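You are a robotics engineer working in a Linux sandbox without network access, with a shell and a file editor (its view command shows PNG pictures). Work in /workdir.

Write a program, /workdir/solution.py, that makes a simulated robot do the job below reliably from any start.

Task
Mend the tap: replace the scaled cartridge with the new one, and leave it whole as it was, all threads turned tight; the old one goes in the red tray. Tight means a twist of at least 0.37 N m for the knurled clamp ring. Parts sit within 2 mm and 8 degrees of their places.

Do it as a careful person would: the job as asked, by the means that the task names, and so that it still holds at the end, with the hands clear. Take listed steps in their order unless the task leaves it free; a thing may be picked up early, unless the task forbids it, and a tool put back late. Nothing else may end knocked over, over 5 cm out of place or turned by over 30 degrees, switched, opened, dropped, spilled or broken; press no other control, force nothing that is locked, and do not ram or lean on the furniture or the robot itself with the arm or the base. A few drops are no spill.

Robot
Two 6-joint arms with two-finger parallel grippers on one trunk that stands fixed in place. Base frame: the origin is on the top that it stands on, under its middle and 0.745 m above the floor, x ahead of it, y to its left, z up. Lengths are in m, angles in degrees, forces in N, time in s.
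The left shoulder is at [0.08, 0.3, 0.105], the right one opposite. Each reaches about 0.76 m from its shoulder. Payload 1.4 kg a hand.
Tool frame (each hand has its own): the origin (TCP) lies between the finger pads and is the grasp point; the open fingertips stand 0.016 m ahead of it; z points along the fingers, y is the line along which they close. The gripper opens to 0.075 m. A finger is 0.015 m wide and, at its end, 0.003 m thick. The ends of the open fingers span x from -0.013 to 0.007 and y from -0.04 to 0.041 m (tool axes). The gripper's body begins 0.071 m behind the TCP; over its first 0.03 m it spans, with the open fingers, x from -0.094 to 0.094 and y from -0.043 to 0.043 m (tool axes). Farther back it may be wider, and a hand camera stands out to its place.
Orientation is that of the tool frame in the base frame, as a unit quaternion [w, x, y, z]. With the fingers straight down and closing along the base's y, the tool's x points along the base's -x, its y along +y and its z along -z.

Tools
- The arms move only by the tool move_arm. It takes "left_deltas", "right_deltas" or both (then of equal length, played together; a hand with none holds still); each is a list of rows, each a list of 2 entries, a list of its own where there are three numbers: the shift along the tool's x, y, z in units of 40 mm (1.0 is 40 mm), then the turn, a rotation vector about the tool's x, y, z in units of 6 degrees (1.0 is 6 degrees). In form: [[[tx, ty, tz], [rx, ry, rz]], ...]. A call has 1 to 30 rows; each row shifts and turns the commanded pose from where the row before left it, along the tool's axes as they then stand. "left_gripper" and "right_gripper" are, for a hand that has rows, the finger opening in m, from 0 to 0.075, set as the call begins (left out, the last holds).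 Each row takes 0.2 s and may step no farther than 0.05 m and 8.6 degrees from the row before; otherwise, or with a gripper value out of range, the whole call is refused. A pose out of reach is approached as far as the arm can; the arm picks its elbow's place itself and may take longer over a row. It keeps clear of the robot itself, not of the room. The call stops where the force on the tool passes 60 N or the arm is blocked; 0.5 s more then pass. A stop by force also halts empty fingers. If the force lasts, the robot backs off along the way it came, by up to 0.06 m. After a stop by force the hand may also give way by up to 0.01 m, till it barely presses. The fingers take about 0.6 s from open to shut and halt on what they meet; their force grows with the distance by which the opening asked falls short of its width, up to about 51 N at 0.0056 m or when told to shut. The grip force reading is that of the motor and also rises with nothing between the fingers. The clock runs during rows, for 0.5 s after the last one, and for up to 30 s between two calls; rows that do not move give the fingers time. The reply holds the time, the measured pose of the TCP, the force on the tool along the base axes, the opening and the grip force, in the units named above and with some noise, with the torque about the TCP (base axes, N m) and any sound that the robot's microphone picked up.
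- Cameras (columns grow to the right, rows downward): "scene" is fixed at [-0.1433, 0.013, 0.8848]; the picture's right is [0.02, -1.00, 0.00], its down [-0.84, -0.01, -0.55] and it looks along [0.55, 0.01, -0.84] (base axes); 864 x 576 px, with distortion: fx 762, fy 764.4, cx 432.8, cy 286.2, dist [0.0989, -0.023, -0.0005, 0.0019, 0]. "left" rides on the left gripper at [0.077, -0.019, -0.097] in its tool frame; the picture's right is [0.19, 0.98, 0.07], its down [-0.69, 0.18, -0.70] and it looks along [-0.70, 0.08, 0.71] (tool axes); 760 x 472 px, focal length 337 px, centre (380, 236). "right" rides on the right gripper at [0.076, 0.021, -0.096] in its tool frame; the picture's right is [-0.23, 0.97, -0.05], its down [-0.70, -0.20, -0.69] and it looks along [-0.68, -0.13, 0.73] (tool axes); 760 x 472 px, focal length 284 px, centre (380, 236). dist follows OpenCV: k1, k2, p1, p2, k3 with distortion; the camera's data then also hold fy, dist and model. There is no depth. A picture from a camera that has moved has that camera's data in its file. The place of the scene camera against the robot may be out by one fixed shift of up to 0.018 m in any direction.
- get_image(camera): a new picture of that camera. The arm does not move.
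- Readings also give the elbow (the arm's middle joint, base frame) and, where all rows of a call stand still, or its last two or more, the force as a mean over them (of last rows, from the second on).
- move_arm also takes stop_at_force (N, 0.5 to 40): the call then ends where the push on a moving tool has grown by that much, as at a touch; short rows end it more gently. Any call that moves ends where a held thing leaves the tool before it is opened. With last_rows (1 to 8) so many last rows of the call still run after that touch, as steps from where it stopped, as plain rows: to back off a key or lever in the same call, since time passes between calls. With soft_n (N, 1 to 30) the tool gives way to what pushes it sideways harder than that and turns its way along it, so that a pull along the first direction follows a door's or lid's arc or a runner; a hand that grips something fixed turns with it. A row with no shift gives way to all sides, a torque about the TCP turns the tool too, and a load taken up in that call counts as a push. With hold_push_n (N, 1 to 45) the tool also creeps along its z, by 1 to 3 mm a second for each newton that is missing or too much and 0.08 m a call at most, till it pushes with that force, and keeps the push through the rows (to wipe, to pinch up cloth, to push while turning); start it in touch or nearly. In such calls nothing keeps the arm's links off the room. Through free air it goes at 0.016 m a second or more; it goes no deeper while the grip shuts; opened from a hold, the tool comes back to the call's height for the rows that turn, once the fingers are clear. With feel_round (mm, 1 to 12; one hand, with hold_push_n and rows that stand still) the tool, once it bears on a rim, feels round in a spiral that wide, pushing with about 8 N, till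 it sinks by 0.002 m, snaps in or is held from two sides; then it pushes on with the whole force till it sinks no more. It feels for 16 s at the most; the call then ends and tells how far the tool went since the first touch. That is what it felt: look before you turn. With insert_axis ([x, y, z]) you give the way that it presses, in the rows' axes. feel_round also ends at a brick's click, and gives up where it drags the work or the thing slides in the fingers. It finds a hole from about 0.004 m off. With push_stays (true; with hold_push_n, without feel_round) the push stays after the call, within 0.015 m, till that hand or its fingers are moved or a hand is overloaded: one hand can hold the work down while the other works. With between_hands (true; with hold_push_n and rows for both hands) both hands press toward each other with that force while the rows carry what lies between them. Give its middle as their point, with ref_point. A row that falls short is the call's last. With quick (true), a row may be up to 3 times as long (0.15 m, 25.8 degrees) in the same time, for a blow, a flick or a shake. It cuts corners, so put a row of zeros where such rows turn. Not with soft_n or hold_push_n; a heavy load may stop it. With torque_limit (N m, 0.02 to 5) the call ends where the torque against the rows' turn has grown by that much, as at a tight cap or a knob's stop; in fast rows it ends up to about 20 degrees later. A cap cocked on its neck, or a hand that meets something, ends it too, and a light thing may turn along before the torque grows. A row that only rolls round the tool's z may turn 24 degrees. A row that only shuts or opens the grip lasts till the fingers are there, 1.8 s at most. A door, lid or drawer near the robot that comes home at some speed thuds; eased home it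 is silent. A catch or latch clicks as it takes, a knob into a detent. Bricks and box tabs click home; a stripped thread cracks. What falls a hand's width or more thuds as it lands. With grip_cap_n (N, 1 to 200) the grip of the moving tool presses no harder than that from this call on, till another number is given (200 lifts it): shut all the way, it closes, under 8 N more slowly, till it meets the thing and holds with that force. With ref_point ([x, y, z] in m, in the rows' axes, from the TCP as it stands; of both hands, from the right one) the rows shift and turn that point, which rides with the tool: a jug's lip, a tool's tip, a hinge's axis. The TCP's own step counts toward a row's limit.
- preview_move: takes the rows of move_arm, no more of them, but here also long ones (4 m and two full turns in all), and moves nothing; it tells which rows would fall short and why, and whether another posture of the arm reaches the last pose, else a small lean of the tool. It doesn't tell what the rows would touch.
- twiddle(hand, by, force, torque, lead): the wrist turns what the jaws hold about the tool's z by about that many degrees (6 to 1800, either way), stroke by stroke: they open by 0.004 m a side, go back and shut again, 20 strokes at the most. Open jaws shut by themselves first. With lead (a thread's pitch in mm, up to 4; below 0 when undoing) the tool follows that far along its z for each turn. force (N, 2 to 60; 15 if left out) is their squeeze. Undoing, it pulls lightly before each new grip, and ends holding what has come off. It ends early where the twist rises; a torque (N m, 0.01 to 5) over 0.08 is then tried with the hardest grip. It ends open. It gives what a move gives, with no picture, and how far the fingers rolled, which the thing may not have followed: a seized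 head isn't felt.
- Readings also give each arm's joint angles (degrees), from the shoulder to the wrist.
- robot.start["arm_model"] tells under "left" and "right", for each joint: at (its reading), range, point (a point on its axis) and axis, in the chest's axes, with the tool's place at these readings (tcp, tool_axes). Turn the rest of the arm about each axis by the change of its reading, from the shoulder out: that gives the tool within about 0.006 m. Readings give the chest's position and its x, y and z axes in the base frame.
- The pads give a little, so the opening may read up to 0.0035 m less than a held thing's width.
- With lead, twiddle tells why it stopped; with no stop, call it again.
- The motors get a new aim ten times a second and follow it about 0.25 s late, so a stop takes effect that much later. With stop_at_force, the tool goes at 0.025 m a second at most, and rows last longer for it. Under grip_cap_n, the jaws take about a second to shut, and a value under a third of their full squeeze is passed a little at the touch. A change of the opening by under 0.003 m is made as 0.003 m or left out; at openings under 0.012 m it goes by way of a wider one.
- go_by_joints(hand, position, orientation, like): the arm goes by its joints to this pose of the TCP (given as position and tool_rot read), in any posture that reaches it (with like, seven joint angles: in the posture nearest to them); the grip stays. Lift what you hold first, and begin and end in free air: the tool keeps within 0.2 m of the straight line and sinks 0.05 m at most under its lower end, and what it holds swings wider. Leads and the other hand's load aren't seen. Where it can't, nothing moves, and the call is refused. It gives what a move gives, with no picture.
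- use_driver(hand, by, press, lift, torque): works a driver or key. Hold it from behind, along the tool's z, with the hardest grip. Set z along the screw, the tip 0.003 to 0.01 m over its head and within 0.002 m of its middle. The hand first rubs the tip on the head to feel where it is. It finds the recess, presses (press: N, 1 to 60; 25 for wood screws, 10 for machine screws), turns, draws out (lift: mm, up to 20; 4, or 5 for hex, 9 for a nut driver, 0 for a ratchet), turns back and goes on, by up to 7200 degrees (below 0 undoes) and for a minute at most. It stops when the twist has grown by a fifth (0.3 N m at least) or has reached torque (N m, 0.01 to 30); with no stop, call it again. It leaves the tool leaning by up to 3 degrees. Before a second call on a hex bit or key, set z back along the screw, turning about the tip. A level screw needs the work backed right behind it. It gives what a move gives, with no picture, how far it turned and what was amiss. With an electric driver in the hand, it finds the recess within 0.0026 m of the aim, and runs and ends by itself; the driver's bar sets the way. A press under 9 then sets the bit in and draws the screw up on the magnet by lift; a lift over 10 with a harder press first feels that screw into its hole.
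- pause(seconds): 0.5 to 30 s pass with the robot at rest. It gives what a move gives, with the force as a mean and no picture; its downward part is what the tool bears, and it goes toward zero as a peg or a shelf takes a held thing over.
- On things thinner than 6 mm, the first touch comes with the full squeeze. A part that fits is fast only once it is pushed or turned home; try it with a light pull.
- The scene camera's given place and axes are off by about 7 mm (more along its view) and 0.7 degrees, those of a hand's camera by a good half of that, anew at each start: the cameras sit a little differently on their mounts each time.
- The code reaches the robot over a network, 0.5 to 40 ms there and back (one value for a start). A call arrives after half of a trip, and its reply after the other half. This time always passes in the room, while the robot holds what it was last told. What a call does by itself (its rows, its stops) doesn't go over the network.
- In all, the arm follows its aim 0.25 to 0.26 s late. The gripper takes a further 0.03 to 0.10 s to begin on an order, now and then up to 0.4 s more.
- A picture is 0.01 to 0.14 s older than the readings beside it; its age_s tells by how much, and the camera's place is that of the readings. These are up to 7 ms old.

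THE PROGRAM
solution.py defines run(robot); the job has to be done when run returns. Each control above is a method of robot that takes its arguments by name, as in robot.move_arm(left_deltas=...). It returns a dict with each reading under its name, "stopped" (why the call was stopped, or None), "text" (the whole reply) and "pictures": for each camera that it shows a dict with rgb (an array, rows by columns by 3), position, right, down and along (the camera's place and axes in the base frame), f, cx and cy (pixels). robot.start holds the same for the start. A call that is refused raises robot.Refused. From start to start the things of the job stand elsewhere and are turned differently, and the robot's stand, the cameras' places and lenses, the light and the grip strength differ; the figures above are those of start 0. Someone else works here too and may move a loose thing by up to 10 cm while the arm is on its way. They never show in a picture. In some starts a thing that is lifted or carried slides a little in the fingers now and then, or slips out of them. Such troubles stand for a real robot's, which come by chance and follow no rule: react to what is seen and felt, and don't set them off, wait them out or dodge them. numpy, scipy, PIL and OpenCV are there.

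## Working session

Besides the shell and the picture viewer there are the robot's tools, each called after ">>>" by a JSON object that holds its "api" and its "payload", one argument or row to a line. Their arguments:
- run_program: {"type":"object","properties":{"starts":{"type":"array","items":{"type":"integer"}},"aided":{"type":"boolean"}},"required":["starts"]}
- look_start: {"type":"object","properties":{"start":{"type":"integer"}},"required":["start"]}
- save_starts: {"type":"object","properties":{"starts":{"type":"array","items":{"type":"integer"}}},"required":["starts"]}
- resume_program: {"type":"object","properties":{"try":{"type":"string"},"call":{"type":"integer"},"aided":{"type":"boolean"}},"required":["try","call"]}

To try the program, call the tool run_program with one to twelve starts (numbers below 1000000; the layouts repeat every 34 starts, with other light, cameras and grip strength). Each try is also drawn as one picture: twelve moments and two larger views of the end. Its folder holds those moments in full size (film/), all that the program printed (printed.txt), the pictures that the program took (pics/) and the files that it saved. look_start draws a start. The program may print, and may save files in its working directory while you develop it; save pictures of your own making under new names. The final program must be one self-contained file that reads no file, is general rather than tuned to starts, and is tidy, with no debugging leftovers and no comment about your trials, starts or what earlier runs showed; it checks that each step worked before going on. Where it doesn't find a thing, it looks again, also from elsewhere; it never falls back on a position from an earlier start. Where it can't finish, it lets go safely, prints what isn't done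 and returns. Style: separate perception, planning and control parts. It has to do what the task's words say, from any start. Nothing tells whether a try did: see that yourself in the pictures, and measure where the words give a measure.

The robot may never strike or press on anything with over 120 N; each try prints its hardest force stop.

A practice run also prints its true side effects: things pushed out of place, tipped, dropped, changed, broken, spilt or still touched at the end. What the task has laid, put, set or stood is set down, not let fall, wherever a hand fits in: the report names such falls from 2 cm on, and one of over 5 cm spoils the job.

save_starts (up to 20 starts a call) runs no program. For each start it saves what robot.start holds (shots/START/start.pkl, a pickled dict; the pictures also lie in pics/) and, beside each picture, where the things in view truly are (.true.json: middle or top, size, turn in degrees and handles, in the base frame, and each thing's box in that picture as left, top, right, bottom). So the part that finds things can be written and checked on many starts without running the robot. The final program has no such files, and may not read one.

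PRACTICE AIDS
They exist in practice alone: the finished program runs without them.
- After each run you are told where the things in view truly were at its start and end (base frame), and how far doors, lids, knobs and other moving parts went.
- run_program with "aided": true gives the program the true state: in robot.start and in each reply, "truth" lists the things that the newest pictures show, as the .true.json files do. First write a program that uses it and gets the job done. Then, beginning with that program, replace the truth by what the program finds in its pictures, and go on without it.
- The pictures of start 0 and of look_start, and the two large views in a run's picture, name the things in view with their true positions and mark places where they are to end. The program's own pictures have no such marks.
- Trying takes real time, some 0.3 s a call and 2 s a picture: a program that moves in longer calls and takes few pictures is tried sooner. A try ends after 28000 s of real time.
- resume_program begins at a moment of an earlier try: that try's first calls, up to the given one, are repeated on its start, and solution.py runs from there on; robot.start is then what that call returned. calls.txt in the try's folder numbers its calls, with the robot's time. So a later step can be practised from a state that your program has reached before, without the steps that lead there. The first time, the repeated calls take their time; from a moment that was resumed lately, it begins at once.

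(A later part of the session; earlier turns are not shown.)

```bash
cd /workdir && cat src/c_fit.py src/g_eyes.py
```

```text
# ======================================================================================
# Perception, part 1: pictures, and fitting solids to their edges
# ======================================================================================

class Picture:
    """One picture with its lens and the camera's pose as the robot gives it."""

    def __init__(self, data):
        self.rgb = np.asarray(data["rgb"]).astype(np.float32)
        self.height, self.width = self.rgb.shape[:2]
        self.focal = np.array([data["f"], data.get("fy", data["f"])], float)
        self.centre = np.array([data["cx"], data["cy"]], float) - 0.5
        axes = Rotation.from_matrix(np.array([data["right"], data["down"], data["along"]], float).T)
        self.given = pose(data["position"], axes.as_matrix())
        if data.get("dist") is not None and np.any(data["dist"]):
            lens = np.array([[self.focal[0], 0, self.centre[0]], [0, self.focal[1], self.centre[1]], [0, 0, 1]])
            maps = cv2.initUndistortRectifyMap(lens, np.array(data["dist"], float), None, lens,
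                                               (self.width, self.height), cv2.CV_32FC1)
            self.rgb = cv2.remap(self.rgb, *maps, cv2.INTER_LINEAR, borderMode=cv2.BORDER_REPLICATE)
        self.smooth = cv2.GaussianBlur(self.rgb, (0, 0), 0.6)
        self.fields = {}

    def project(self, points):
        return points[..., :2] / np.maximum(points[..., 2:], 1e-3) * self.focal + self.centre

    def rays(self, pixels):
        flat = (np.asarray(pixels, float) - self.centre) / self.focal
        return unit(np.concatenate([flat, np.ones_like(flat[..., :1])], -1))

    def shows(self, pixels, margin=2):
        return ((pixels >= margin) & (pixels < [self.width - 1 - margin, self.height - 1 - margin])).all(-1)

    def sample(self, pixels, image=None):
        grid = np.asarray(pixels, np.float32)
        flat = grid.reshape(-1, grid.shape[-2] if grid.ndim > 2 else 1, 2)
        image = self.smooth if image is None else image
        values = cv2.remap(image, flat, None, cv2.INTER_LINEAR, borderMode=cv2.BORDER_REPLICATE)
        return values.reshape(grid.shape[:-1] + image.shape[2:])

    def field(self, colour, blur):
        """Blurred edge directions: of a colour's rise, or without a colour of any edge, as a doubled angle."""
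        if (colour, blur) not in self.fields:
            image = tint(self.smooth, colour).astype(np.float32) if colour else self.smooth
            dx, dy = (cv2.Sobel(image, cv2.CV_32F, *order, scale=0.125) for order in ((1, 0), (0, 1)))
            if colour:
                field = np.dstack([dx, dy]) / np.sqrt(dx ** 2 + dy ** 2 + 0.06 ** 2)[..., None]
            else:
                xx, yy, xy = (dx * dx).sum(2), (dy * dy).sum(2), (dx * dy).sum(2)
                field = np.dstack([xx - yy, 2 * xy]) / (xx + yy + (3 + 0.05 * image.mean(2)) ** 2)[..., None]
            self.fields[colour, blur] = cv2.GaussianBlur(field.astype(np.float32), (0, 0), blur)
        return self.fields[colour, blur]


def tint(rgb, colour):
    """How strongly pixels lean to a colour; only differences between neighbours matter."""
    red, green, blue = np.moveaxis(np.log(np.maximum(rgb, 0) + 12.0), -1, 0)
    if colour == "blue":
        return blue - red
    if colour == "red":
        return red - green
    if colour == "brass":
        return (red + green) / 2 - blue
    return -(red + green + blue) / 3


def hidden(points, solids):
    """Which points (camera frame) lie behind any of the solids, given as (solid, pose in the camera frame)."""
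    result = np.zeros(len(points), bool)
    distance = np.linalg.norm(points, axis=1)
    rays = points / distance[:, None]
    for solid, T in solids:
        T = T @ solid.frame
        centre = apply(T, solid.centre)
        middle = rays @ centre
        half = np.sqrt(np.maximum(solid.radius ** 2 - (centre @ centre - middle ** 2), 0))
        near, far = np.maximum(middle - half, 0.005), np.minimum(middle + half, distance - 0.6 * MM)
        chosen = np.flatnonzero((far > near) & ~result)
        if len(chosen):
            steps = np.linspace(0, 1, int(np.clip(solid.radius / (0.9 * MM), 16, 56))) ** 1.4
            depth = far[chosen, None] - steps * (far - near)[chosen, None]
            result[chosen] = solid.contains(apply(inverse(T), rays[chosen, None] * depth[..., None])).any(1)
    return result


def edge_rows(solids):
    """The edges of all solids that have a weight, in the camera frame."""
    rows = []
    for solid, T in solids:
        if solid.weight > 0:
            T = T @ solid.frame
            own = solid.edges(inverse(T)[:3, 3])
            R = T[:3, :3].T
            rows.append(np.c_[own[:, :3] @ R + T[:3, 3], own[:, 3:6] @ R, own[:, 6:9] @ R, own[:, 9]])
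    return rows


class Outline:
    """The visible edge points of posed solids in one picture, with the picture's edges near each."""
    CANDIDATES = 3

    def __init__(self, picture, solids, screens=()):
        self.picture = picture
        rows = edge_rows(solids)
        drawn = [solid for solid, _ in solids if solid.weight > 0]
        owner = np.repeat(np.arange(len(drawn)), [len(r) for r in rows])
        rows = np.vstack(rows)
        pixels = picture.project(rows[:, :3])
        along = picture.project(rows[:, :3] + 0.1 * MM * rows[:, 3:6]) - pixels
        keep = np.flatnonzero((rows[:, 9] > 0) & (rows[:, 2] > 0.02) & picture.shows(pixels, 3))
        keep = keep[~hidden(rows[keep, :3], [*solids, *screens])]
        self.index, self.drawn, self.owner = keep, drawn, owner[keep]
        self.points, self.pixels, self.along = rows[keep, :3], pixels[keep], unit(along[keep])
        normal = self.along[:, ::-1] * [1, -1]
        outward = picture.project(self.points + 0.1 * MM * rows[keep, 6:9]) - self.pixels
        self.normal = normal * np.where((outward * normal).sum(1) < 0, -1, 1)[:, None]
        self.rim = rows[keep, 9] == 1
        self.weight = np.array([solid.weight for solid in drawn])[self.owner]

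    def strength(self, reach):
        """Edge strength (0 to 1) and raw contrast along each point's normal, in steps of half a pixel."""
        offsets = np.arange(-2 * int(reach) - 5, 2 * int(reach) + 6) * 0.5
        line = self.pixels[:, None] + offsets[:, None] * self.normal[:, None]
        strips = [self.picture.sample(line + k * self.along[:, None]) for k in (-1.3, 0, 1.3)]
        profile = sum(strips) / 3
        contrast = np.linalg.norm(profile[:, 5:-3] - profile[:, 3:-5], axis=2)
        sideways = np.linalg.norm(strips[2] - strips[0], axis=2)[:, 4:-4] / 2.6
        level = profile.mean(2)[:, 4:-4]
        strength = contrast ** 2 / (contrast ** 2 + (3.0 + 0.05 * level) ** 2 + 6 * sideways ** 2)
        for k, solid in enumerate(self.drawn):
            rows = np.flatnonzero((self.owner == k) & self.rim)
            if solid.colour and len(rows):
                own = tint(profile[rows], solid.colour)
                strength[rows] *= np.clip(0.15 + (own[:, :-8] - own[:, 8:]) / 0.25, 0.05, 1.6)
        return offsets[4:-4], strength * self.picture.shows(line[:, 4:-4], 1), contrast

    def search(self, reach):
        offsets, strength, contrast = self.strength(reach)
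        left, middle, right = contrast[:, :-2], contrast[:, 1:-1], contrast[:, 2:]
        nearby = ndimage.maximum_filter1d(contrast, 11, axis=1)[:, 1:-1]
        score = np.where((middle >= left) & (middle > right), strength[:, 1:-1] * middle / (nearby + 1e-6), 0)
        fine = offsets[1:-1] + 0.25 * np.clip((left - right) / np.minimum(left - 2 * middle + right, -1e-6), -1, 1)
        best = np.argsort(-score * np.exp(-0.5 * (fine / (reach + 1)) ** 2), axis=1)[:, :self.CANDIDATES]
        self.found, self.score = np.take_along_axis(fine, best, 1), np.take_along_axis(score, best, 1)

    def offsets(self, solids):
        """How far each point has moved along its normal when the solids are posed anew."""
        moved = np.vstack(edge_rows(solids))[self.index, :3]
        return ((self.picture.project(moved) - self.pixels) * self.normal).sum(1)

    def rough_score(self, pixels, chosen, blur):
        """How well each set of places (sets, chosen points, 2) lies on edges that run the right way."""
        nx, ny = self.normal[chosen].T
        weight = self.weight[chosen] * self.picture.shows(pixels)
        field = self.picture.sample(pixels, self.picture.field(None, blur))
        score = field[..., 0] * (nx ** 2 - ny ** 2) + field[..., 1] * 2 * nx * ny
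        colours = np.array([solid.colour or "" for solid in self.drawn])[self.owner[chosen]]
        for colour in set(colours) - {""}:
            rows = np.flatnonzero((colours == colour) & self.rim[chosen])
            if len(rows):
                field = self.picture.sample(pixels[:, rows], self.picture.field(colour, blur))
                score[:, rows] = 0.4 * score[:, rows] - 1.2 * (field[..., 0] * nx[rows] + field[..., 1] * ny[rows])
        return (score * weight).sum(1)


class Scene:
    """A picture, a function that poses solids in its camera's frame by some numbers, and what may hide them."""

    def __init__(self, picture, solids, screens=()):
        self.picture, self.solids, self.screens = picture, solids, screens

    def outline(self, numbers):
        return Outline(self.picture, self.solids(numbers), self.screens)


class Fit:
    """Finds the numbers of a scene at which its solids best meet the edges; prior is their covariance about zero."""
    SHARED = 5.0  # neighbouring edge points share their errors, so this many count as one

    def __init__(self, scene, prior, start, reaches=(4, 2)):
        self.scene, self.prior, self.numbers = scene, np.linalg.inv(prior), start
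        self.covariance, self.support, self.count, self.total = prior, 0.0, 0, 0.0
        for reach in reaches:
            self.refine(reach)

    @property
    def merit(self):
        return self.total * np.exp(-0.008 * self.numbers @ self.prior @ self.numbers)

    def refine(self, reach):
        outline = self.scene.outline(self.numbers)
        self.count = len(outline.index)
        if self.count < 8:
            self.support = self.total = 0.0
            return
        slopes = np.array([outline.offsets(self.scene.solids(self.numbers + step)) / 1e-5
                           for step in 1e-5 * np.eye(len(self.numbers))]).T
        outline.search(reach)
        change = np.zeros(len(self.numbers))
        for sigma in np.geomspace(0.6 * reach, max(0.2 * reach, 0.55), 8):
            misses = outline.found - (slopes @ change)[:, None]
            match = outline.score * np.exp(-0.5 * (misses / sigma) ** 2)
            share = match / (match.sum(1, keepdims=True) + 0.2)
            trust = outline.weight / (self.SHARED * (0.7 * sigma) ** 2)
            information = slopes.T @ (slopes * (trust * share.sum(1))[:, None]) + self.prior
            pull = slopes.T @ (trust * (share * misses).sum(1)) - self.prior @ (self.numbers + change)
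            change += np.linalg.solve(information, pull)
        self.numbers = self.numbers + change
        self.covariance = np.linalg.inv(information)
        self.total = float(np.minimum((outline.score * np.exp(-0.5 * (misses / 0.8) ** 2)).max(1), 1) @ outline.weight)
        self.support = self.total / outline.weight.sum()


def rough_guesses(scene, prior, keep):
    """A few different guesses for the numbers of a scene, best first, from a random search over the prior."""
    root, start = np.linalg.cholesky(prior), np.zeros(len(prior))
    outline = scene.outline(start)
    chosen = np.arange(len(outline.index))[::len(outline.index) // 220 + 1]
    if not len(chosen):
        return [start]
    moved = [np.vstack(edge_rows(scene.solids(0.02 * column)))[outline.index[chosen], :3] for column in root.T]
    slopes = (scene.picture.project(np.array(moved)) - outline.pixels[chosen]) / 0.02
    flat = slopes.reshape(len(root), -1)
    metric = 2 * flat @ flat.T / flat.shape[1]
    if np.trace(metric) < 1.5 ** 2:
        return [start]

    def scores(trials, blur):
        total = outline.rough_score(outline.pixels[chosen] + np.tensordot(trials, slopes, 1), chosen, blur)
        return total * np.exp(-0.012 * (trials ** 2).sum(1))

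    def distinct(trials, values, count, apart):
        picked = []
        while len(picked) < count and values.max() > -np.inf:
            picked.append(trials[np.argmax(values)])
            gaps = trials - picked[-1]
            values = np.where(((gaps @ metric) * gaps).sum(1) < apart ** 2, -np.inf, values)
        return np.array(picked)

    random, draws = np.random.default_rng(0), int(np.clip(6 * np.trace(metric), 400, 6000))
    trials = random.normal(size=(draws, len(root))) * random.uniform(0.4, 1.5, (draws, 1))
    best = distinct(trials, scores(trials, 3.0), 3 * keep, 5.0)
    for blur, size in ((3.0, 3.0), (3.0, 2.0), (1.5, 1.5), (1.5, 1.0), (1.5, 0.7)):
        local = np.linalg.cholesky(np.linalg.inv(metric / size ** 2 + 4 * np.eye(len(root))))
        trials = best[:, None] + random.normal(size=(60, len(root))) @ local.T * np.linspace(0, 1, 60)[:, None] ** 0.3
        values = scores(trials.reshape(-1, len(root)), blur).reshape(len(best), -1)
        best, values = trials[np.arange(len(best)), values.argmax(1)], values.max(1)
    return [root @ guess for guess in distinct(best, values, keep, 2.0)]


def best_fit(scene, prior, keep=3):
    """The best of the fits that begin at the rough guesses."""
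    fit = max((Fit(scene, prior, guess) for guess in rough_guesses(scene, prior, keep)), key=lambda f: f.merit)
    fit.refine(2)
    return fit


# ======================================================================================
# Perception, part 3: following and finding things in one picture
# ======================================================================================

class View:
    """One picture, read with the help of what is believed, and adding to it."""
    ENOUGH_POINTS = 40

    def __init__(self, world, name, data):
        self.world, self.camera, self.picture = world, world.cameras[name], Picture(data)
        hand = self.camera.parent
        if hand:
            hand.note(self.picture.given @ inverse(hand.given_mount), hand.joints)

    def shape(self, thing):
        """The solids of a thing and of its seated parts, with their poses in its frame."""
        return [(solid, member.within(thing)) for member in self.world.members(thing) for solid in member.model.solids]

    def screens(self, thing, T):
        """The solids that may hide a thing which is at T in the camera frame."""
        from_base, members = inverse(self.camera.place), self.world.members(thing)
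        screens = [(solid, from_base @ other.place) for other in self.world.things
                   if other not in members and self.world.known(other) for solid in other.model.bulk]
        for hand in self.world.hands:
            screens += [(solid, from_base @ hand.place) for solid in hand_solids(hand.opening)]
            balls = list(zip(*hand.balls()))
            balls = balls[:len(hand.bulk.trunk)] if hand.camera is self.camera else balls
            screens += [(Ball(middle, radius), from_base) for middle, radius in balls if radius > 10 * MM]

        def cone(solid, place):
            middle = apply(place @ solid.frame, solid.centre)
            return unit(middle), np.arcsin(min(solid.radius / length(middle), 1))

        rays, widths = map(np.array, zip(*(cone(solid, T @ own) for solid, own in self.shape(thing))))
        return [screen for screen, (ray, width) in ((screen, cone(*screen)) for screen in screens)
                if (np.arccos(np.clip(rays @ ray, -1, 1)) < widths + width + 0.05).any()]

    def scene(self, thing, T):
        shape, screens = self.shape(thing), self.screens(thing, T)
        return Scene(self.picture, lambda numbers: [(solid, T @ nudge(numbers) @ own) for solid, own in shape], screens)

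    def prior(self, thing, seen):
        """The doubt about where a thing is seen, with what the model and the lens may be off by."""
        distance, roughness = length(seen.pose[:3, 3]) / MM, thing.model.roughness
        along_ray = swing(UP, inverse(seen.pose)[:3, 3])
        return self.world.filter.spread(seen) + doubt(np.array([0.0007, 0.0007, 0.004]) * distance * roughness,
                                                      (0.15 + 0.1 * distance / (thing.model.size / MM + 30)) * roughness,
                                                      along_ray)

    def check_mount(self):
        """Finds how a hand's camera sits, from the fingers in its picture."""
        seen = self.camera.parent.seen_from(self.camera)
        solids, prior = hand_solids(self.camera.parent.opening, 1.0), self.world.filter.spread(seen) + doubt(0.15, 0.1)
        fit = best_fit(Scene(self.picture, lambda numbers: [(s, seen.pose @ nudge(numbers)) for s in solids]), prior)
        if fit.support > 0.25:
            self.world.filter.update(seen, prior, fit.numbers, fit.covariance)

    def upset(self, thing):
        """How a thing may have been moved unseen: by a slide in the fingers, or by a push on the table."""
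        if thing.parent in self.world.hands:
            return doubt((3, 0.3, 4), (1, 7, 1.5), inverse(thing.pose))
        if thing.parent is self.world.tap:
            return doubt((1, 1, 4), 3)
        return doubt((9, 9, 2), (1, 1, 7), pose(matrix=thing.place[:3, :3].T))

    def follow(self, thing, needed=0.28):
        """Refines a thing's pose. Tells whether it is there, or None if too little of it would show."""
        seen = thing.seen_from(self.camera)
        scene, prior, upset = self.scene(thing, seen.pose), self.prior(thing, seen), self.upset(thing)
        if len(scene.outline(np.zeros(6)).index) < self.ENOUGH_POINTS:
            return None
        fit, moved = best_fit(scene, prior, 2), best_fit(scene, prior + upset)
        was_moved = moved.merit > 1.15 * fit.merit + 4 and moved.support > 1.1 * fit.support
        if was_moved:
            fit, prior = moved, prior + upset
        if fit.support < needed:
            return False
        if was_moved:
            thing.loosen(upset)
        self.world.filter.update(seen, prior, fit.numbers, fit.covariance)
        return True

    def hints(self, thing, near, radius, count=4):
        """Positions on the table where the picture has a patch of the thing's colour, or of many edges."""
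        model, cell = thing.model, 4 * MM
        if radius < 2.6 * model.scan_span:
            steps = np.array([-0.6, 0, 0.6]) * radius
            return np.array([(near[0] + x, near[1] + y, self.world.table.position[2]) for x in steps for y in steps])
        x, y = np.meshgrid(np.arange(0.0, 0.72, cell), np.arange(-0.5, 0.76, cell), indexing="ij")
        grid = np.dstack([x, y, 0 * x + self.world.table.position[2]])
        points = apply(inverse(self.camera.place), grid + UP * model.level)
        pixels = self.picture.project(points)
        shown = (self.picture.shows(pixels) & (points[..., 2] > 0.03)).astype(np.float32)
        if model.colour:
            value = tint(self.picture.sample(pixels), model.colour).astype(np.float32)
        else:
            value = length(self.picture.sample(pixels, self.picture.field(None, 1.5)))

        def mean(radius):
            total, weight = (cv2.GaussianBlur(image, (0, 0), radius / cell) for image in (value * shown, shown))
            return total / (weight + 1e-3)

        contrast = (mean(0.55 * model.size) - mean(model.size + 0.04)) * shown
        peaks = (contrast == ndimage.maximum_filter(contrast, int(1.5 * model.size / cell) + 3)) & (contrast > 0.02)
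        peaks &= length((grid - near)[..., :2]) < radius
        return grid[peaks][np.argsort(-contrast[peaks])[:count]]

    def scan(self, thing, hint):
        """The poses around a hint at which the thing's outline lies best on edges, with their scores."""
        model, from_base = thing.model, inverse(self.camera.place)
        hint = hint * [1, 1, 0] + UP * (self.world.floor(hint) if isinstance(model, Part) else hint[2])
        pixel = length(apply(from_base, hint)) / self.picture.focal[0]
        steps = np.linspace(-1, 1, int(np.clip(model.scan_span / pixel / 1.4, 7, 25))) * model.scan_span
        blur = max(2.0, round((steps[1] - steps[0]) / pixel * 0.7))
        moves = np.array([(x, y, 0) for x in steps for y in steps])
        found = []
        screens = self.screens(thing, from_base @ pose(hint))
        for angle in np.arange(0, max(model.period, 1e-6), model.scan_step):
            T = from_base @ pose(hint) @ turn(z=angle)
            outline = Outline(self.picture, [(solid, T @ own) for solid, own in self.shape(thing)], screens)
            chosen = np.arange(len(outline.index))[::len(outline.index) // 130 + 1]
            if len(outline.index) >= self.ENOUGH_POINTS:
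                points = outline.points[chosen] + (moves @ from_base[:3, :3].T)[:, None]
                scores = outline.rough_score(self.picture.project(points), chosen, blur) * blur / (len(chosen) + 20)
                found.append((scores.max(), pose(hint + moves[scores.argmax()]) @ turn(z=angle)))
        return sorted(found, key=lambda item: -item[0])[:2]

    def search(self, thing, near, radius):
        """Looks for a thing around a position. Gives how sure the best find is, and its pose in the base frame."""
        guesses = sorted((guess for hint in self.hints(thing, near, radius) for guess in self.scan(thing, hint)),
                         key=lambda item: -item[0])[:4]
        before, best = thing.pose, (0.0, None)
        for _, guess in guesses:
            self.world.stand(thing, guess, doubt((4, 4, 1.5), (0.3, 0.3, 6)))
            seen = thing.seen_from(self.camera)
            prior = self.prior(thing, seen)
            prior = np.linalg.inv(np.linalg.inv(prior) + np.linalg.inv(
                doubt((4, 4, 40), 10, swing(UP, inverse(seen.pose)[:3, 3]))))
            scene = self.scene(thing, seen.pose)
            fit = best_fit(scene, prior, 2)
            whole = sum(len(rows) for rows in edge_rows(scene.solids(fit.numbers))) * 0.25
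            sureness = fit.support * min(1, fit.count / whole) ** 0.5
            if sureness > best[0]:
                best = (sureness, guess @ turn(z=fit.numbers[5]))
        thing.parent, thing.pose = None, before
        return best

    def key_scores(self, part, headings):
        """How well the picture bears out each heading of a standing cartridge, by its stem and its lug."""
        T = part.within(self.camera)
        body, *marks = part.model.solids
        screens, scores = self.screens(part, T) + [(body, T)], []
        for angle in headings - heading(part.place):
            outline = Outline(self.picture, [(solid, T @ turn(z=angle)) for solid in marks], screens)
            if not len(outline.index):
                return np.zeros(len(headings))
            outline.search(3)
            agreement = np.minimum((outline.score * np.exp(-0.5 * (outline.found / 1.3) ** 2)).max(1), 1)
            scores.append(np.sum(agreement - 0.25))
        return np.array(scores)
```

```bash
cd /workdir && cat src/h_plan.py src/i_control.py
```

```text
# ======================================================================================
# Planning: where to grip, to look and to put things down, and how to get there
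# ======================================================================================

MAST = Lathe([(0, 0), (55, 0), (55, 900), (0, 900)])
FOOTPLATE = box((-52, 52), (-116, 116), (0, 36))  # under each arm, with the room that the robot keeps from it


def raised(T, height, back=0.0):
    """A tool pose lifted, and drawn back toward the side of its camera."""
    T = np.array(T)
    T[..., :3, 3] += unit(T[..., :3, 0] * [1, 1, 0]) * back + UP * height
    return T


def lookout(grip):
    """From where the hand's camera sees what is to be gripped: above it, and the farther back the more it leans."""
    return raised(grip, 45 * MM, np.clip(-66 * grip[..., 2, :1], 0, 25) * MM)


def grid(half, step):
    """Points on a level square around the origin."""
    marks = np.arange(-round(half / step), round(half / step) + 1) * step
    return np.array([(x, y, 0) for x in marks for y in marks], float)


def shortfall(value, wanted):
    """A cost that is one where the value is zero, and zero where it is as great as wanted."""
    return np.maximum(1 - value / wanted, 0) ** 2


def cheapest(options, costs, purpose):
    best = int(np.argmin(costs))
    if not np.isfinite(costs[best]):
        raise Trouble("no reachable pose to " + purpose)
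    return options[best]


class Planner:
    LEAN = 22 * DEG  # the usual lean of the tool, at which the wedge of a finger points straight down
    TURNED = 2.0  # what it costs to put a round part back turned otherwise than it was

    def __init__(self, world):
        self.world = world

    def gap(self, points, ignore=()):
        """How far points are from the things that no hand holds."""
        gaps = np.min([MAST.distance(points), *(FOOTPLATE.distance(points - h.chain.foot) for h in self.world.hands)], 0)
        for thing in self.world.things:
            if self.world.known(thing) and thing not in ignore and thing.parent not in self.world.hands:
                for solid in thing.model.bulk:
                    gaps = np.minimum(gaps, solid.distance(apply(inverse(thing.place @ solid.frame), points)))
        return gaps

    def clearance(self, hand, joints, opening=None, ignore=(), travelling=False):
        """How near an arm comes to anything in each posture. In travel its load and fingertips count in full."""
        held = self.world.held_by(hand)
        load = apply(held.pose, held.model.hull) if held and travelling else np.zeros((0, 3))
        middles, radii = hand.balls(joints, opening, load=load)
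        trunk, wrist = len(hand.bulk.trunk), hand.bulk.first_of_hand - 2

        def between(first, first_radii, second, second_radii):
            return (length(first[:, :, None] - second[:, None]) - first_radii[:, None] - second_radii).min((1, 2))

        other_middles, other_radii = next(other for other in self.world.hands if other is not hand).balls()
        as_read = hand.balls(joints - hand.offsets, opening, load=load)[0]
        above = middles[..., 2] - radii - self.world.table.position[2] - Tray.FLOOR
        return np.min([(self.gap(middles[:, trunk:], ignore) - radii[trunk:]).min(1),
                       above[:, trunk:][:, travelling | (radii[trunk:] > 5 * MM)].min(1),
                       between(middles[:, trunk:], radii[trunk:], other_middles[None], other_radii) - 12 * MM,
                       2 * (between(as_read[:, :trunk], radii[:trunk], as_read[:, wrist:], radii[wrist:]) - 11 * MM)], 0)

    def is_hemmed_in(self, hand):
        return self.clearance(hand, hand.joints[None], travelling=True)[0] < 15 * MM

    def cost(self, hand, targets, opening=None, ignore=()):
        """How awkward each tool pose is; infinite where it cannot be taken."""
        joints, short = hand.readings_for(targets)
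        margin = np.minimum(hand.chain.margin(joints), (joints[:, 2] - hand.chain.low[2]) / 3 - 3 * DEG)
        costs = np.full(len(joints), np.inf)
        fine = np.flatnonzero((short < 0.3 * MM) & (margin > 2 * DEG))
        if len(fine):
            clearance = self.clearance(hand, joints[fine], opening, ignore)
            costs[fine] = (2 * shortfall(margin[fine], 10 * DEG) + 0.2 * joints[fine, 5] ** 2
                           + sum(3 * shortfall(length(joints[fine] - bad), 50 * DEG) for bad in hand.troubled)
                           + np.where(clearance > 2 * MM, 4 * shortfall(clearance, 25 * MM), np.inf))
        return costs.reshape(np.shape(targets)[:-2])

    def route(self, hand, target, opening=None):
        """Joint readings along a clear way to a tool pose."""
        (goal,), (short,) = hand.readings_for(target)
        if short > 1 * MM or hand.chain.margin(goal) < 0:
            raise Trouble("a pose is out of reach")

        def detour(joints, height, inward):
            T = hand.chain.forward(joints)
            away = (T[:3, 3] - hand.chain.foot) * [1, 1, 0]
            T = pose(UP * height + unit(away) * np.clip(0.27 - length(away), -inward, inward)) @ T
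            return hand.chain.solve(T, joints, 2 * DEG, 0.03)[0][0] if height or inward else joints

        def rated(corners):
            way = np.vstack([np.linspace(a, b, int(np.abs(b - a).max() / (4 * DEG)) + 2)
                             for a, b in zip(corners, corners[1:])])
            gone = np.r_[0, np.cumsum(np.abs(np.diff(way, axis=0)) @ [0.3, 0.2, 0.2, 0.1, 0.1, 0.08])]
            clearance = self.clearance(hand, way, opening, travelling=True)
            wanted = np.min([clearance[0] + 0.15 * gone, clearance[-1] + 0.15 * (gone[-1] - gone), 0 * gone + 0.028], 0)
            return np.max(wanted - clearance), gone[-1], way

        heights = (0, 0.04, 0.09, 0.15)
        ways = [rated([hand.joints, goal])]
        for first, last, inward in sorted(itertools.product(heights, heights, (0, 0.1)), key=sum)[1:]:
            if ways[-1][0] < 4 * MM:
                break
            ways.append(rated([hand.joints, detour(hand.joints, first, inward), detour(goal, last, inward), goal]))
        return min(ways, key=lambda way: max(way[0], 4 * MM) + 0.01 * way[1])[2]

    def rest(self, hand, outward=20 * DEG):
        """A raised pose, turned away from the other arm."""
        direction = outward * np.sign(hand.chain.foot[1])
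        return pose(hand.chain.foot) @ turn(z=direction) @ shift(0.25, 0, 0.2) @ leaning(0, self.LEAN)

    def viewpoint(self, hand, point, distance, leans=(0, 12, 24), ignore=(), directions=lambda angle: 0 * angle):
        """A tool pose whose camera sees a point past the fingertips. directions gives a cost for each direction."""
        ray = np.array([-np.sin(22 * DEG), 0, np.cos(22 * DEG)])
        angles, leans, shares = (np.array(list(itertools.product(range(0, 360, 15), leans, (1, 0.8)))) * [DEG, DEG, 1]).T
        options = np.array([pose(point) @ leaning(angle, lean) @ pose(-hand.camera.pose[:3, 3] - share * distance * ray)
                            for angle, lean, share in zip(angles, leans, shares)])
        sights = point - (options[:, None, :3, :3] @ ray) * np.linspace(0.03, distance, 10)[:, None]
        blocked = np.clip(1 - self.gap(sights, ignore).min(1) / 0.02, 0, 2)
        return cheapest(options, self.cost(hand, options, OPEN) + 3 * blocked + directions(angles) - 4 * shares,
                        "look from")

    def hold(self, hand):
        """Where the shut fingers press on the tap's plate, rolled so that the hand stays low."""
        tap = self.world.tap
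        outward = bearing(tap.position - hand.chain.foot)
        other = bearing(tap.position - self.world.left.chain.foot)
        choices = np.array(list(itertools.product(range(-40, 41, 10), (46, 52), (90, -90)))) * DEG
        options = [pose(tap.position + UP * PLATE_TOP) @ turn(z=outward + aside) @ shift(-41 * MM) @ leaning(0, lean)
                   @ turn(z=roll) @ inverse(FINGERTIP) for aside, lean, roll in choices]
        costs = self.cost(hand, [T @ shift(z=-25 * MM) for T in options], 0.0)
        costs += self.cost(hand, options, 0.0, self.world.members(tap)) + 2 * np.cos(outward + choices[:, 0] - other)
        return cheapest(options, costs + 3 * choices[:, 0] ** 2 - 4 * choices[:, 1] - 0.3 * choices[:, 2], "hold the tap")

    def on_tap(self):
        return [thing for thing in self.world.things if self.world.tap in (thing, thing.parent)]

    def cost_on_tap(self, part, grips):
        """What it costs the left hand to slide a part on or off the tap with each of the grips."""
        seated = self.world.tap.place @ shift(z=part.model.seat) @ np.array(grips)
        costs = sum(self.cost(self.world.left, shift(z=height) @ seated, part.model.width + 0.02, self.on_tap())
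                    for height in (0, part.model.lift + 15 * MM))
        return np.where((seated[..., 2, 0] < -0.15) & (seated[..., 2, 2] < -0.7), costs, np.inf)

    def cost_to_pick(self, hand, part, grips):
        targets = part.place @ np.array(grips)
        ignore = self.on_tap() if part.parent is self.world.tap else [part]
        opening = min(part.model.width + 0.02, OPEN)
        return (self.cost(hand, targets, opening, ignore)
                + 0.5 * self.cost(hand, lookout(targets), OPEN, ignore))

    def grips(self, part):
        """The grips of a part by lean and direction, as they are taken and as they end up, and a cost for each."""
        model, leans = part.model, np.array([-26, -14, -2, 6, 14, 22, 30, 39]) * DEG
        taken, final = (np.array([[model.grip(direction, lean) for direction in directions] for lean in leans])
                        for directions in (model.directions, model.squared(model.directions)))
        askew = np.abs(model.directions - model.squared(model.directions))
        return taken, final, 6 * (leans[:, None] - self.LEAN) ** 2 + askew * (200 if part.seated else 12)

    def can_pick(self, hand, part):
        return np.isfinite(self.cost_to_pick(hand, part, self.grips(part)[0])).any()

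    def grip_to_remove(self, hand, part):
        grips, _, costs = self.grips(part)
        costs = costs + self.cost_to_pick(hand, part, grips)
        if part.parent is self.world.tap:
            costs += self.cost_on_tap(part, grips)
        return cheapest(grips.reshape(-1, 4, 4), costs.ravel(), "grip the " + part.name)

    def grip_to_fit(self, hand, part):
        """A grip for a standing part, if possible one with which it can go on the tap."""
        grips, final, costs = self.grips(part)
        later = self.cost_on_tap(part, final)
        if not part.model.period:
            later = np.minimum(later, later.min(1, keepdims=True) + self.TURNED)
        costs = costs + np.minimum(later, 10) + self.cost_to_pick(hand, part, grips)
        return cheapest(grips.reshape(-1, 4, 4), costs.ravel(), "grip the " + part.name)

    def fitting_turn(self, part):
        """By how much a held part is best turned against the tap, or None if it cannot go on as it is held."""
        angles = np.zeros(1) if part.model.period else part.model.directions
        costs = self.cost_on_tap(part, [turn(z=angle) @ inverse(part.pose) for angle in angles])
        costs += self.TURNED * (angles != 0)
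        return angles[np.argmin(costs)] if np.isfinite(costs.min()) and part.parent is self.world.left else None

    def stroke(self, longest=170 * DEG):
        """The lean, and the lowest and highest direction, between which the left hand can turn the ring."""
        ring, hand, step = self.world.ring, self.world.left, 5 * DEG
        ahead = bearing(-apply(inverse(self.world.tap.place), hand.chain.foot))
        angles = ahead + np.arange(-19, 20) * step
        options = []
        for lean in (16 * DEG, self.LEAN, 28 * DEG):
            grips = np.array([ring.model.grip(angle, lean) for angle in angles])
            costs = self.cost(hand, self.world.tap.place @ shift(z=ring.model.seat + 10 * MM) @ grips, OPEN,
                              self.on_tap())
            for first, last in itertools.combinations(range(len(angles)), 2):
                if 5 <= last - first <= round(longest / step):
                    options.append((costs[first:last + 1].max() - 0.12 * (last - first) + abs(lean - 18 * DEG),
                                    lean, angles[first], angles[last]))
        return cheapest(options, [option[0] for option in options], "turn the ring")[1:]

    def crowding(self, part, points, rim=0.0):
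        """What it costs that sets of a part's points come near other things, or near the wall of a tray."""
        room = self.gap(points, [part]).min(1) - rim
        elbow_room = self.gap(points, [part, self.world.grey_tray, self.world.red_tray]).min(1) - rim
        return np.where(room > 7 * MM, 2 * shortfall(room, 25 * MM) + 4 * shortfall(elbow_room, 70 * MM), np.inf)

    def spots(self, hand, part, positions, position_costs):
        """Upright poses of a held part at the given positions, and what each costs."""
        positions, hull, grip = np.c_[positions[:, :2], self.world.floor(positions)], part.model.hull, inverse(part.pose)
        costs = position_costs + self.crowding(part, positions[:, None] + [UP * 5 * MM, UP * 60 * MM],
                                               length(hull[hull[:, 2] < 5 * MM, :2]).max())
        chosen = np.argsort(costs)[:80]
        places = np.array([[pose(p) @ turn(z=angle) for angle in np.arange(18) * 20 * DEG] for p in positions[chosen]])
        costs = costs[chosen, None] + self.cost(hand, places @ grip, min(part.model.width + 0.025, OPEN), [part])
        places, costs = places.reshape(-1, 4, 4), costs.ravel()
        best = np.argsort(costs)[:300]
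        places, costs = places[best], costs[best]
        costs += self.crowding(part, np.array([apply(T, hull) for T in places]))
        return places, costs + 0.3 * sum(self.cost(hand, above, OPEN, [part])
                                         for above in (raised(places @ grip, 45 * MM), lookout(places @ grip)))

    def tray_spot(self, hand, part, holding_joints):
        """Where in the red tray to stand a held part, clear of the arm that holds the tap; None if out of reach."""
        tray, (middles, radii) = self.world.red_tray, self.world.right.balls(holding_joints, 0.0)
        positions = apply(tray.place, grid(33 * MM, 11 * MM))
        room = (length(positions[:, None] + UP * part.model.tips - middles) - radii).min(1)
        places, costs = self.spots(hand, part, positions, 10 * length(positions - tray.position) + 9 * shortfall(room, 0.06))
        return places[np.argmin(costs)] if np.isfinite(costs.min()) else None

    def parking(self, hand, part, taker):
        """Where to stand a held part until a hand takes it again: between the things, where there is surely table."""
        world, tray, foot = self.world, self.world.grey_tray, taker.chain.foot
        corners = np.vstack([apply(tray.place, grid(1, 1) * [*tray.model.half, 0]),
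                             apply(world.tap.place, grid(55 * MM, 55 * MM)), world.left.chain.foot, np.zeros(3)])
        sides, positions = ConvexHull(corners[:, :2]).equations, apply(tray.place, grid(0.48, 16 * MM))
        positions = positions[(positions[:, :2] @ sides[:, :2].T + sides[:, 2]).max(1) < 0]
        costs = sum(7 * np.log(length((positions - user.chain.foot)[:, :2]) / 0.29) ** 2 for user in (hand, taker))
        places, costs = self.spots(hand, part, positions, costs + (world.inside(tray, positions) < 0))
        as_on_tap = heading(world.tap.place) - bearing(world.tap.position - foot) + bearing(places[:, :3, 3] - foot)
        costs -= (1.5 if part.model.period else 0.5) * np.cos(bearing(places[:, :3, 0]) - as_on_tap)
        return cheapest(places, costs, "put the " + part.name + " down")


# ======================================================================================
# Control of one arm, whose joints are springs with friction
# ======================================================================================

FAST, NEAR, SLOW, CREEP = (0.042, 8.2 * DEG), (0.016, 6 * DEG), (0.004, 2 * DEG), (0.001, 1 * DEG)


class Stopped(Trouble):
    """A move ended before its last row."""


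class Dropped(Trouble):
    """What the hand held has left it."""

    def __init__(self, thing):
        super().__init__("the " + thing.name + " slipped out of the fingers")
        self.thing = thing


class Arm:
    """Moves an arm along joint readings. A pace is the longest shift and turn of one row."""
    STIFFNESS = np.array([80.0, 80.0, 80.0, 10.0, 10.0, 10.0])
    FRICTION = np.array([0.1, 0.24, 0.27, 0.22, 0.1, 0.15]) * DEG

    def __init__(self, robot, world, hand, both):
        self.robot, self.world, self.hand, self.side, self.chain = robot, world, hand, hand.side, hand.chain
        self.aim, self.sag, self.way = hand.joints, np.zeros(6), np.zeros(6)
        self.reply, self.both, self.heard = robot.start, both, ""

    def take(self, reply):
        for arm in self.both:
            arm.reply = reply
            arm.hand.read(reply)
            arm.heard += "".join(line for line in reply["text"].splitlines() if line.startswith("heard"))

    def holds(self, part):
        return abs(self.hand.opening - part.model.width) < 3 * MM and self.reply[self.side + "_finger_force"] > 3

    def regain(self):
        """After a stop it is not known what the arm is told, so it is told to stay where it is."""
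        self.aim = self.hand.joints
        try:
            self.take(self.robot.go_by_joints(hand=self.side, position=list(self.reply[self.side + "_position"]),
                                              orientation=list(self.reply[self.side + "_tool_rot"]),
                                              like=list(self.reply[self.side + "_joint angles"])))
        except self.robot.Refused:
            pass

    def send(self, aims, opening=None, **options):
        """Plays one row to each aim."""
        poses = self.chain.forward(np.vstack([self.aim, aims]))
        rows = [[(step[:3] / 0.04).tolist(), (step[3:] / (6 * DEG)).tolist()]
                for step in np.round(as_six(inverse(poses[:-1]) @ poses[1:]), 9)]
        if opening is not None:
            options[self.side + "_gripper"] = float(np.clip(opening, 0, OPEN))
        for first in range(0, len(rows), 30):
            self.take(self.robot.move_arm(**{self.side + "_deltas": rows[first:first + 30]}, **options))
            self.aim = aims[:first + 30][-1]
            problem = self.reply["stopped"] or ("out of reach" in self.reply["text"] and "a pose was out of reach")
            for arm in self.both if problem else ():
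                arm.regain()
            held = self.world.held_by(self.hand)
            if held and self.hand.opening < held.model.width - 5 * MM:
                held.lose()
                raise Dropped(held)
            if problem:
                raise Stopped(str(problem))

    def follow(self, way, lead, pace, **options):
        """Goes along joint readings, with an aim that leads them by so much at the end."""
        way = np.vstack([self.hand.joints, way])

        def rows_needed(joints):
            poses = self.chain.forward(joints)
            steps = as_six(inverse(poses[:-1]) @ poses[1:])
            return np.r_[0, np.cumsum(np.maximum(length(steps[:, :3]) / pace[0], length(steps[:, 3:]) / pace[1]) + 1e-9)]

        share = rows_needed(way)[:, None] / rows_needed(way)[-1]
        aims = np.clip(way + (1 - share) * (self.aim - way[0]) + share * lead,
                       self.chain.low + 0.3 * DEG, self.chain.high - 0.3 * DEG)
        aims[0] = self.aim
        gone = rows_needed(aims)
        speeds = np.ones(1) if gone[-1] < 0.6 else np.r_[0.7, np.ones(int(np.ceil(max(gone[-1] - 1.1, 0)))), 0.45]
        marks = np.cumsum(speeds) / speeds.sum() * gone[-1]
        self.send(np.array([np.interp(marks, gone, column) for column in aims.T]).T, **options)

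    def through(self, targets):
        """The joint readings for a run of true tool poses."""
        joints, short = self.hand.readings_for(targets, self.hand.joints)
        if short.max() > 1 * MM or self.chain.margin(joints[-1]) < -1 * DEG:
            raise Trouble("a pose is out of reach")
        return joints

    def line(self, *targets):
        """The joint readings along straight lines from where the tool is through the targets."""
        return self.through([blend(A, B, share) for A, B in zip((self.hand.place, *targets), targets)
                             for share in np.linspace(0.1, 1, 10)])

    def lead_for(self, way):
        """By how much the aim has to lead so that friction stops each joint at the end of the way."""
        gaps = way[-1] - np.vstack([self.hand.joints, way])
        for joint, column in enumerate(gaps.T):
            clear = column[np.abs(column) > min(0.5 * DEG, np.abs(column).max() * 0.9)]
            if len(clear) and abs(clear[-1]) > 0.04 * DEG:
                self.way[joint] = np.sign(clear[-1])
        return self.sag + self.way * self.FRICTION

    def move(self, way, pace, **options):
        """Moves through free air, and learns from where the arm comes to rest."""
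        self.follow(way, self.lead_for(way), pace, **options)
        self.sag = np.clip(self.sag + 0.3 * np.clip(way[-1] - self.hand.joints, -0.5 * DEG, 0.5 * DEG), -DEG, DEG)

    def slide(self, target, pace=NEAR, **options):
        self.move(self.line(target), pace, **options)

    def toward(self, target, **options):
        """Goes straight toward a pose, as far as the arm reaches."""
        targets = [blend(self.hand.place, target, share) for share in np.linspace(0.1, 1, 10)]
        joints, short = self.hand.readings_for(targets, self.hand.joints)
        within = (short < 1 * MM) & (self.chain.margin(joints) > -1 * DEG)
        self.move(np.vstack([self.hand.joints, joints[within]]), NEAR, **options)

    def rise(self, height):
        self.toward(raised(self.hand.place, height))

    def back_off(self):
        """Leaves what the open fingers are round, for a place from which the camera sees it."""
        target = lookout(self.hand.place)
        self.rise(22 * MM)
        self.toward(target, opening=OPEN)

    def is_over(self, target, tolerance):
        return length((target[:3, 3] - self.hand.position)[:2]) < tolerance

    def settle(self, target, tolerance, tries=2):
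        """Corrects the hand's place until it is within the tolerance sideways, and twice that in height."""
        for _ in range(tries):
            if length((target[:3, 3] - self.hand.position) * [1, 1, 0.5]) < tolerance:
                return
            self.slide(target)

    def bear(self, way, force=(0, 0, 0), pace=NEAR, **options):
        """Goes along joint readings and ends up pressing with a force at the fingertips (N, base axes)."""
        tool, slopes = self.chain.slopes(way[-1] + self.hand.offsets)
        wrench = np.r_[force, np.cross(tool[:3, :3] @ FINGERTIP[:3, 3], force)]
        self.follow(way, self.lead_for(way) + wrench @ slopes / self.STIFFNESS, pace, **options)

    def wind(self, way, limit, force=(0, 0, 0)):
        """Turns along joint readings until the twist has grown by the limit. Tells whether it did."""
        try:
            self.bear(way, force, FAST, torque_limit=limit)
        except Stopped:
            return True
        return False

    def twist(self):
        """The torque about the vertical that the hand puts on what it holds."""
        return -self.reply[self.side + "_wrist_torque"][2]

    def relax(self):
        self.follow([self.hand.joints], self.sag, FAST)

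    def fingers(self, opening, force=200):
        self.send([self.aim], opening, grip_cap_n=force)

    def release(self, part):
        """Opens the fingers round a part, after taking off any strain that would make the hand spring away."""
        if np.abs(self.aim - self.hand.joints - self.sag).max() > 0.5 * DEG:
            self.relax()
        self.fingers(part.model.width + 0.02)

    def touch_down(self, target, deepest=20 * MM):
        """Lowers the hand to a pose, and on below it, until something stops it. Tells whether something did."""
        for depth in np.arange(4 * MM, deepest, 4 * MM):
            self.bear(self.line(raised(target, -depth)), pace=SLOW)
            if self.hand.position[2] > target[2, 3] - depth + 2.5 * MM:
                return True
        return False
```

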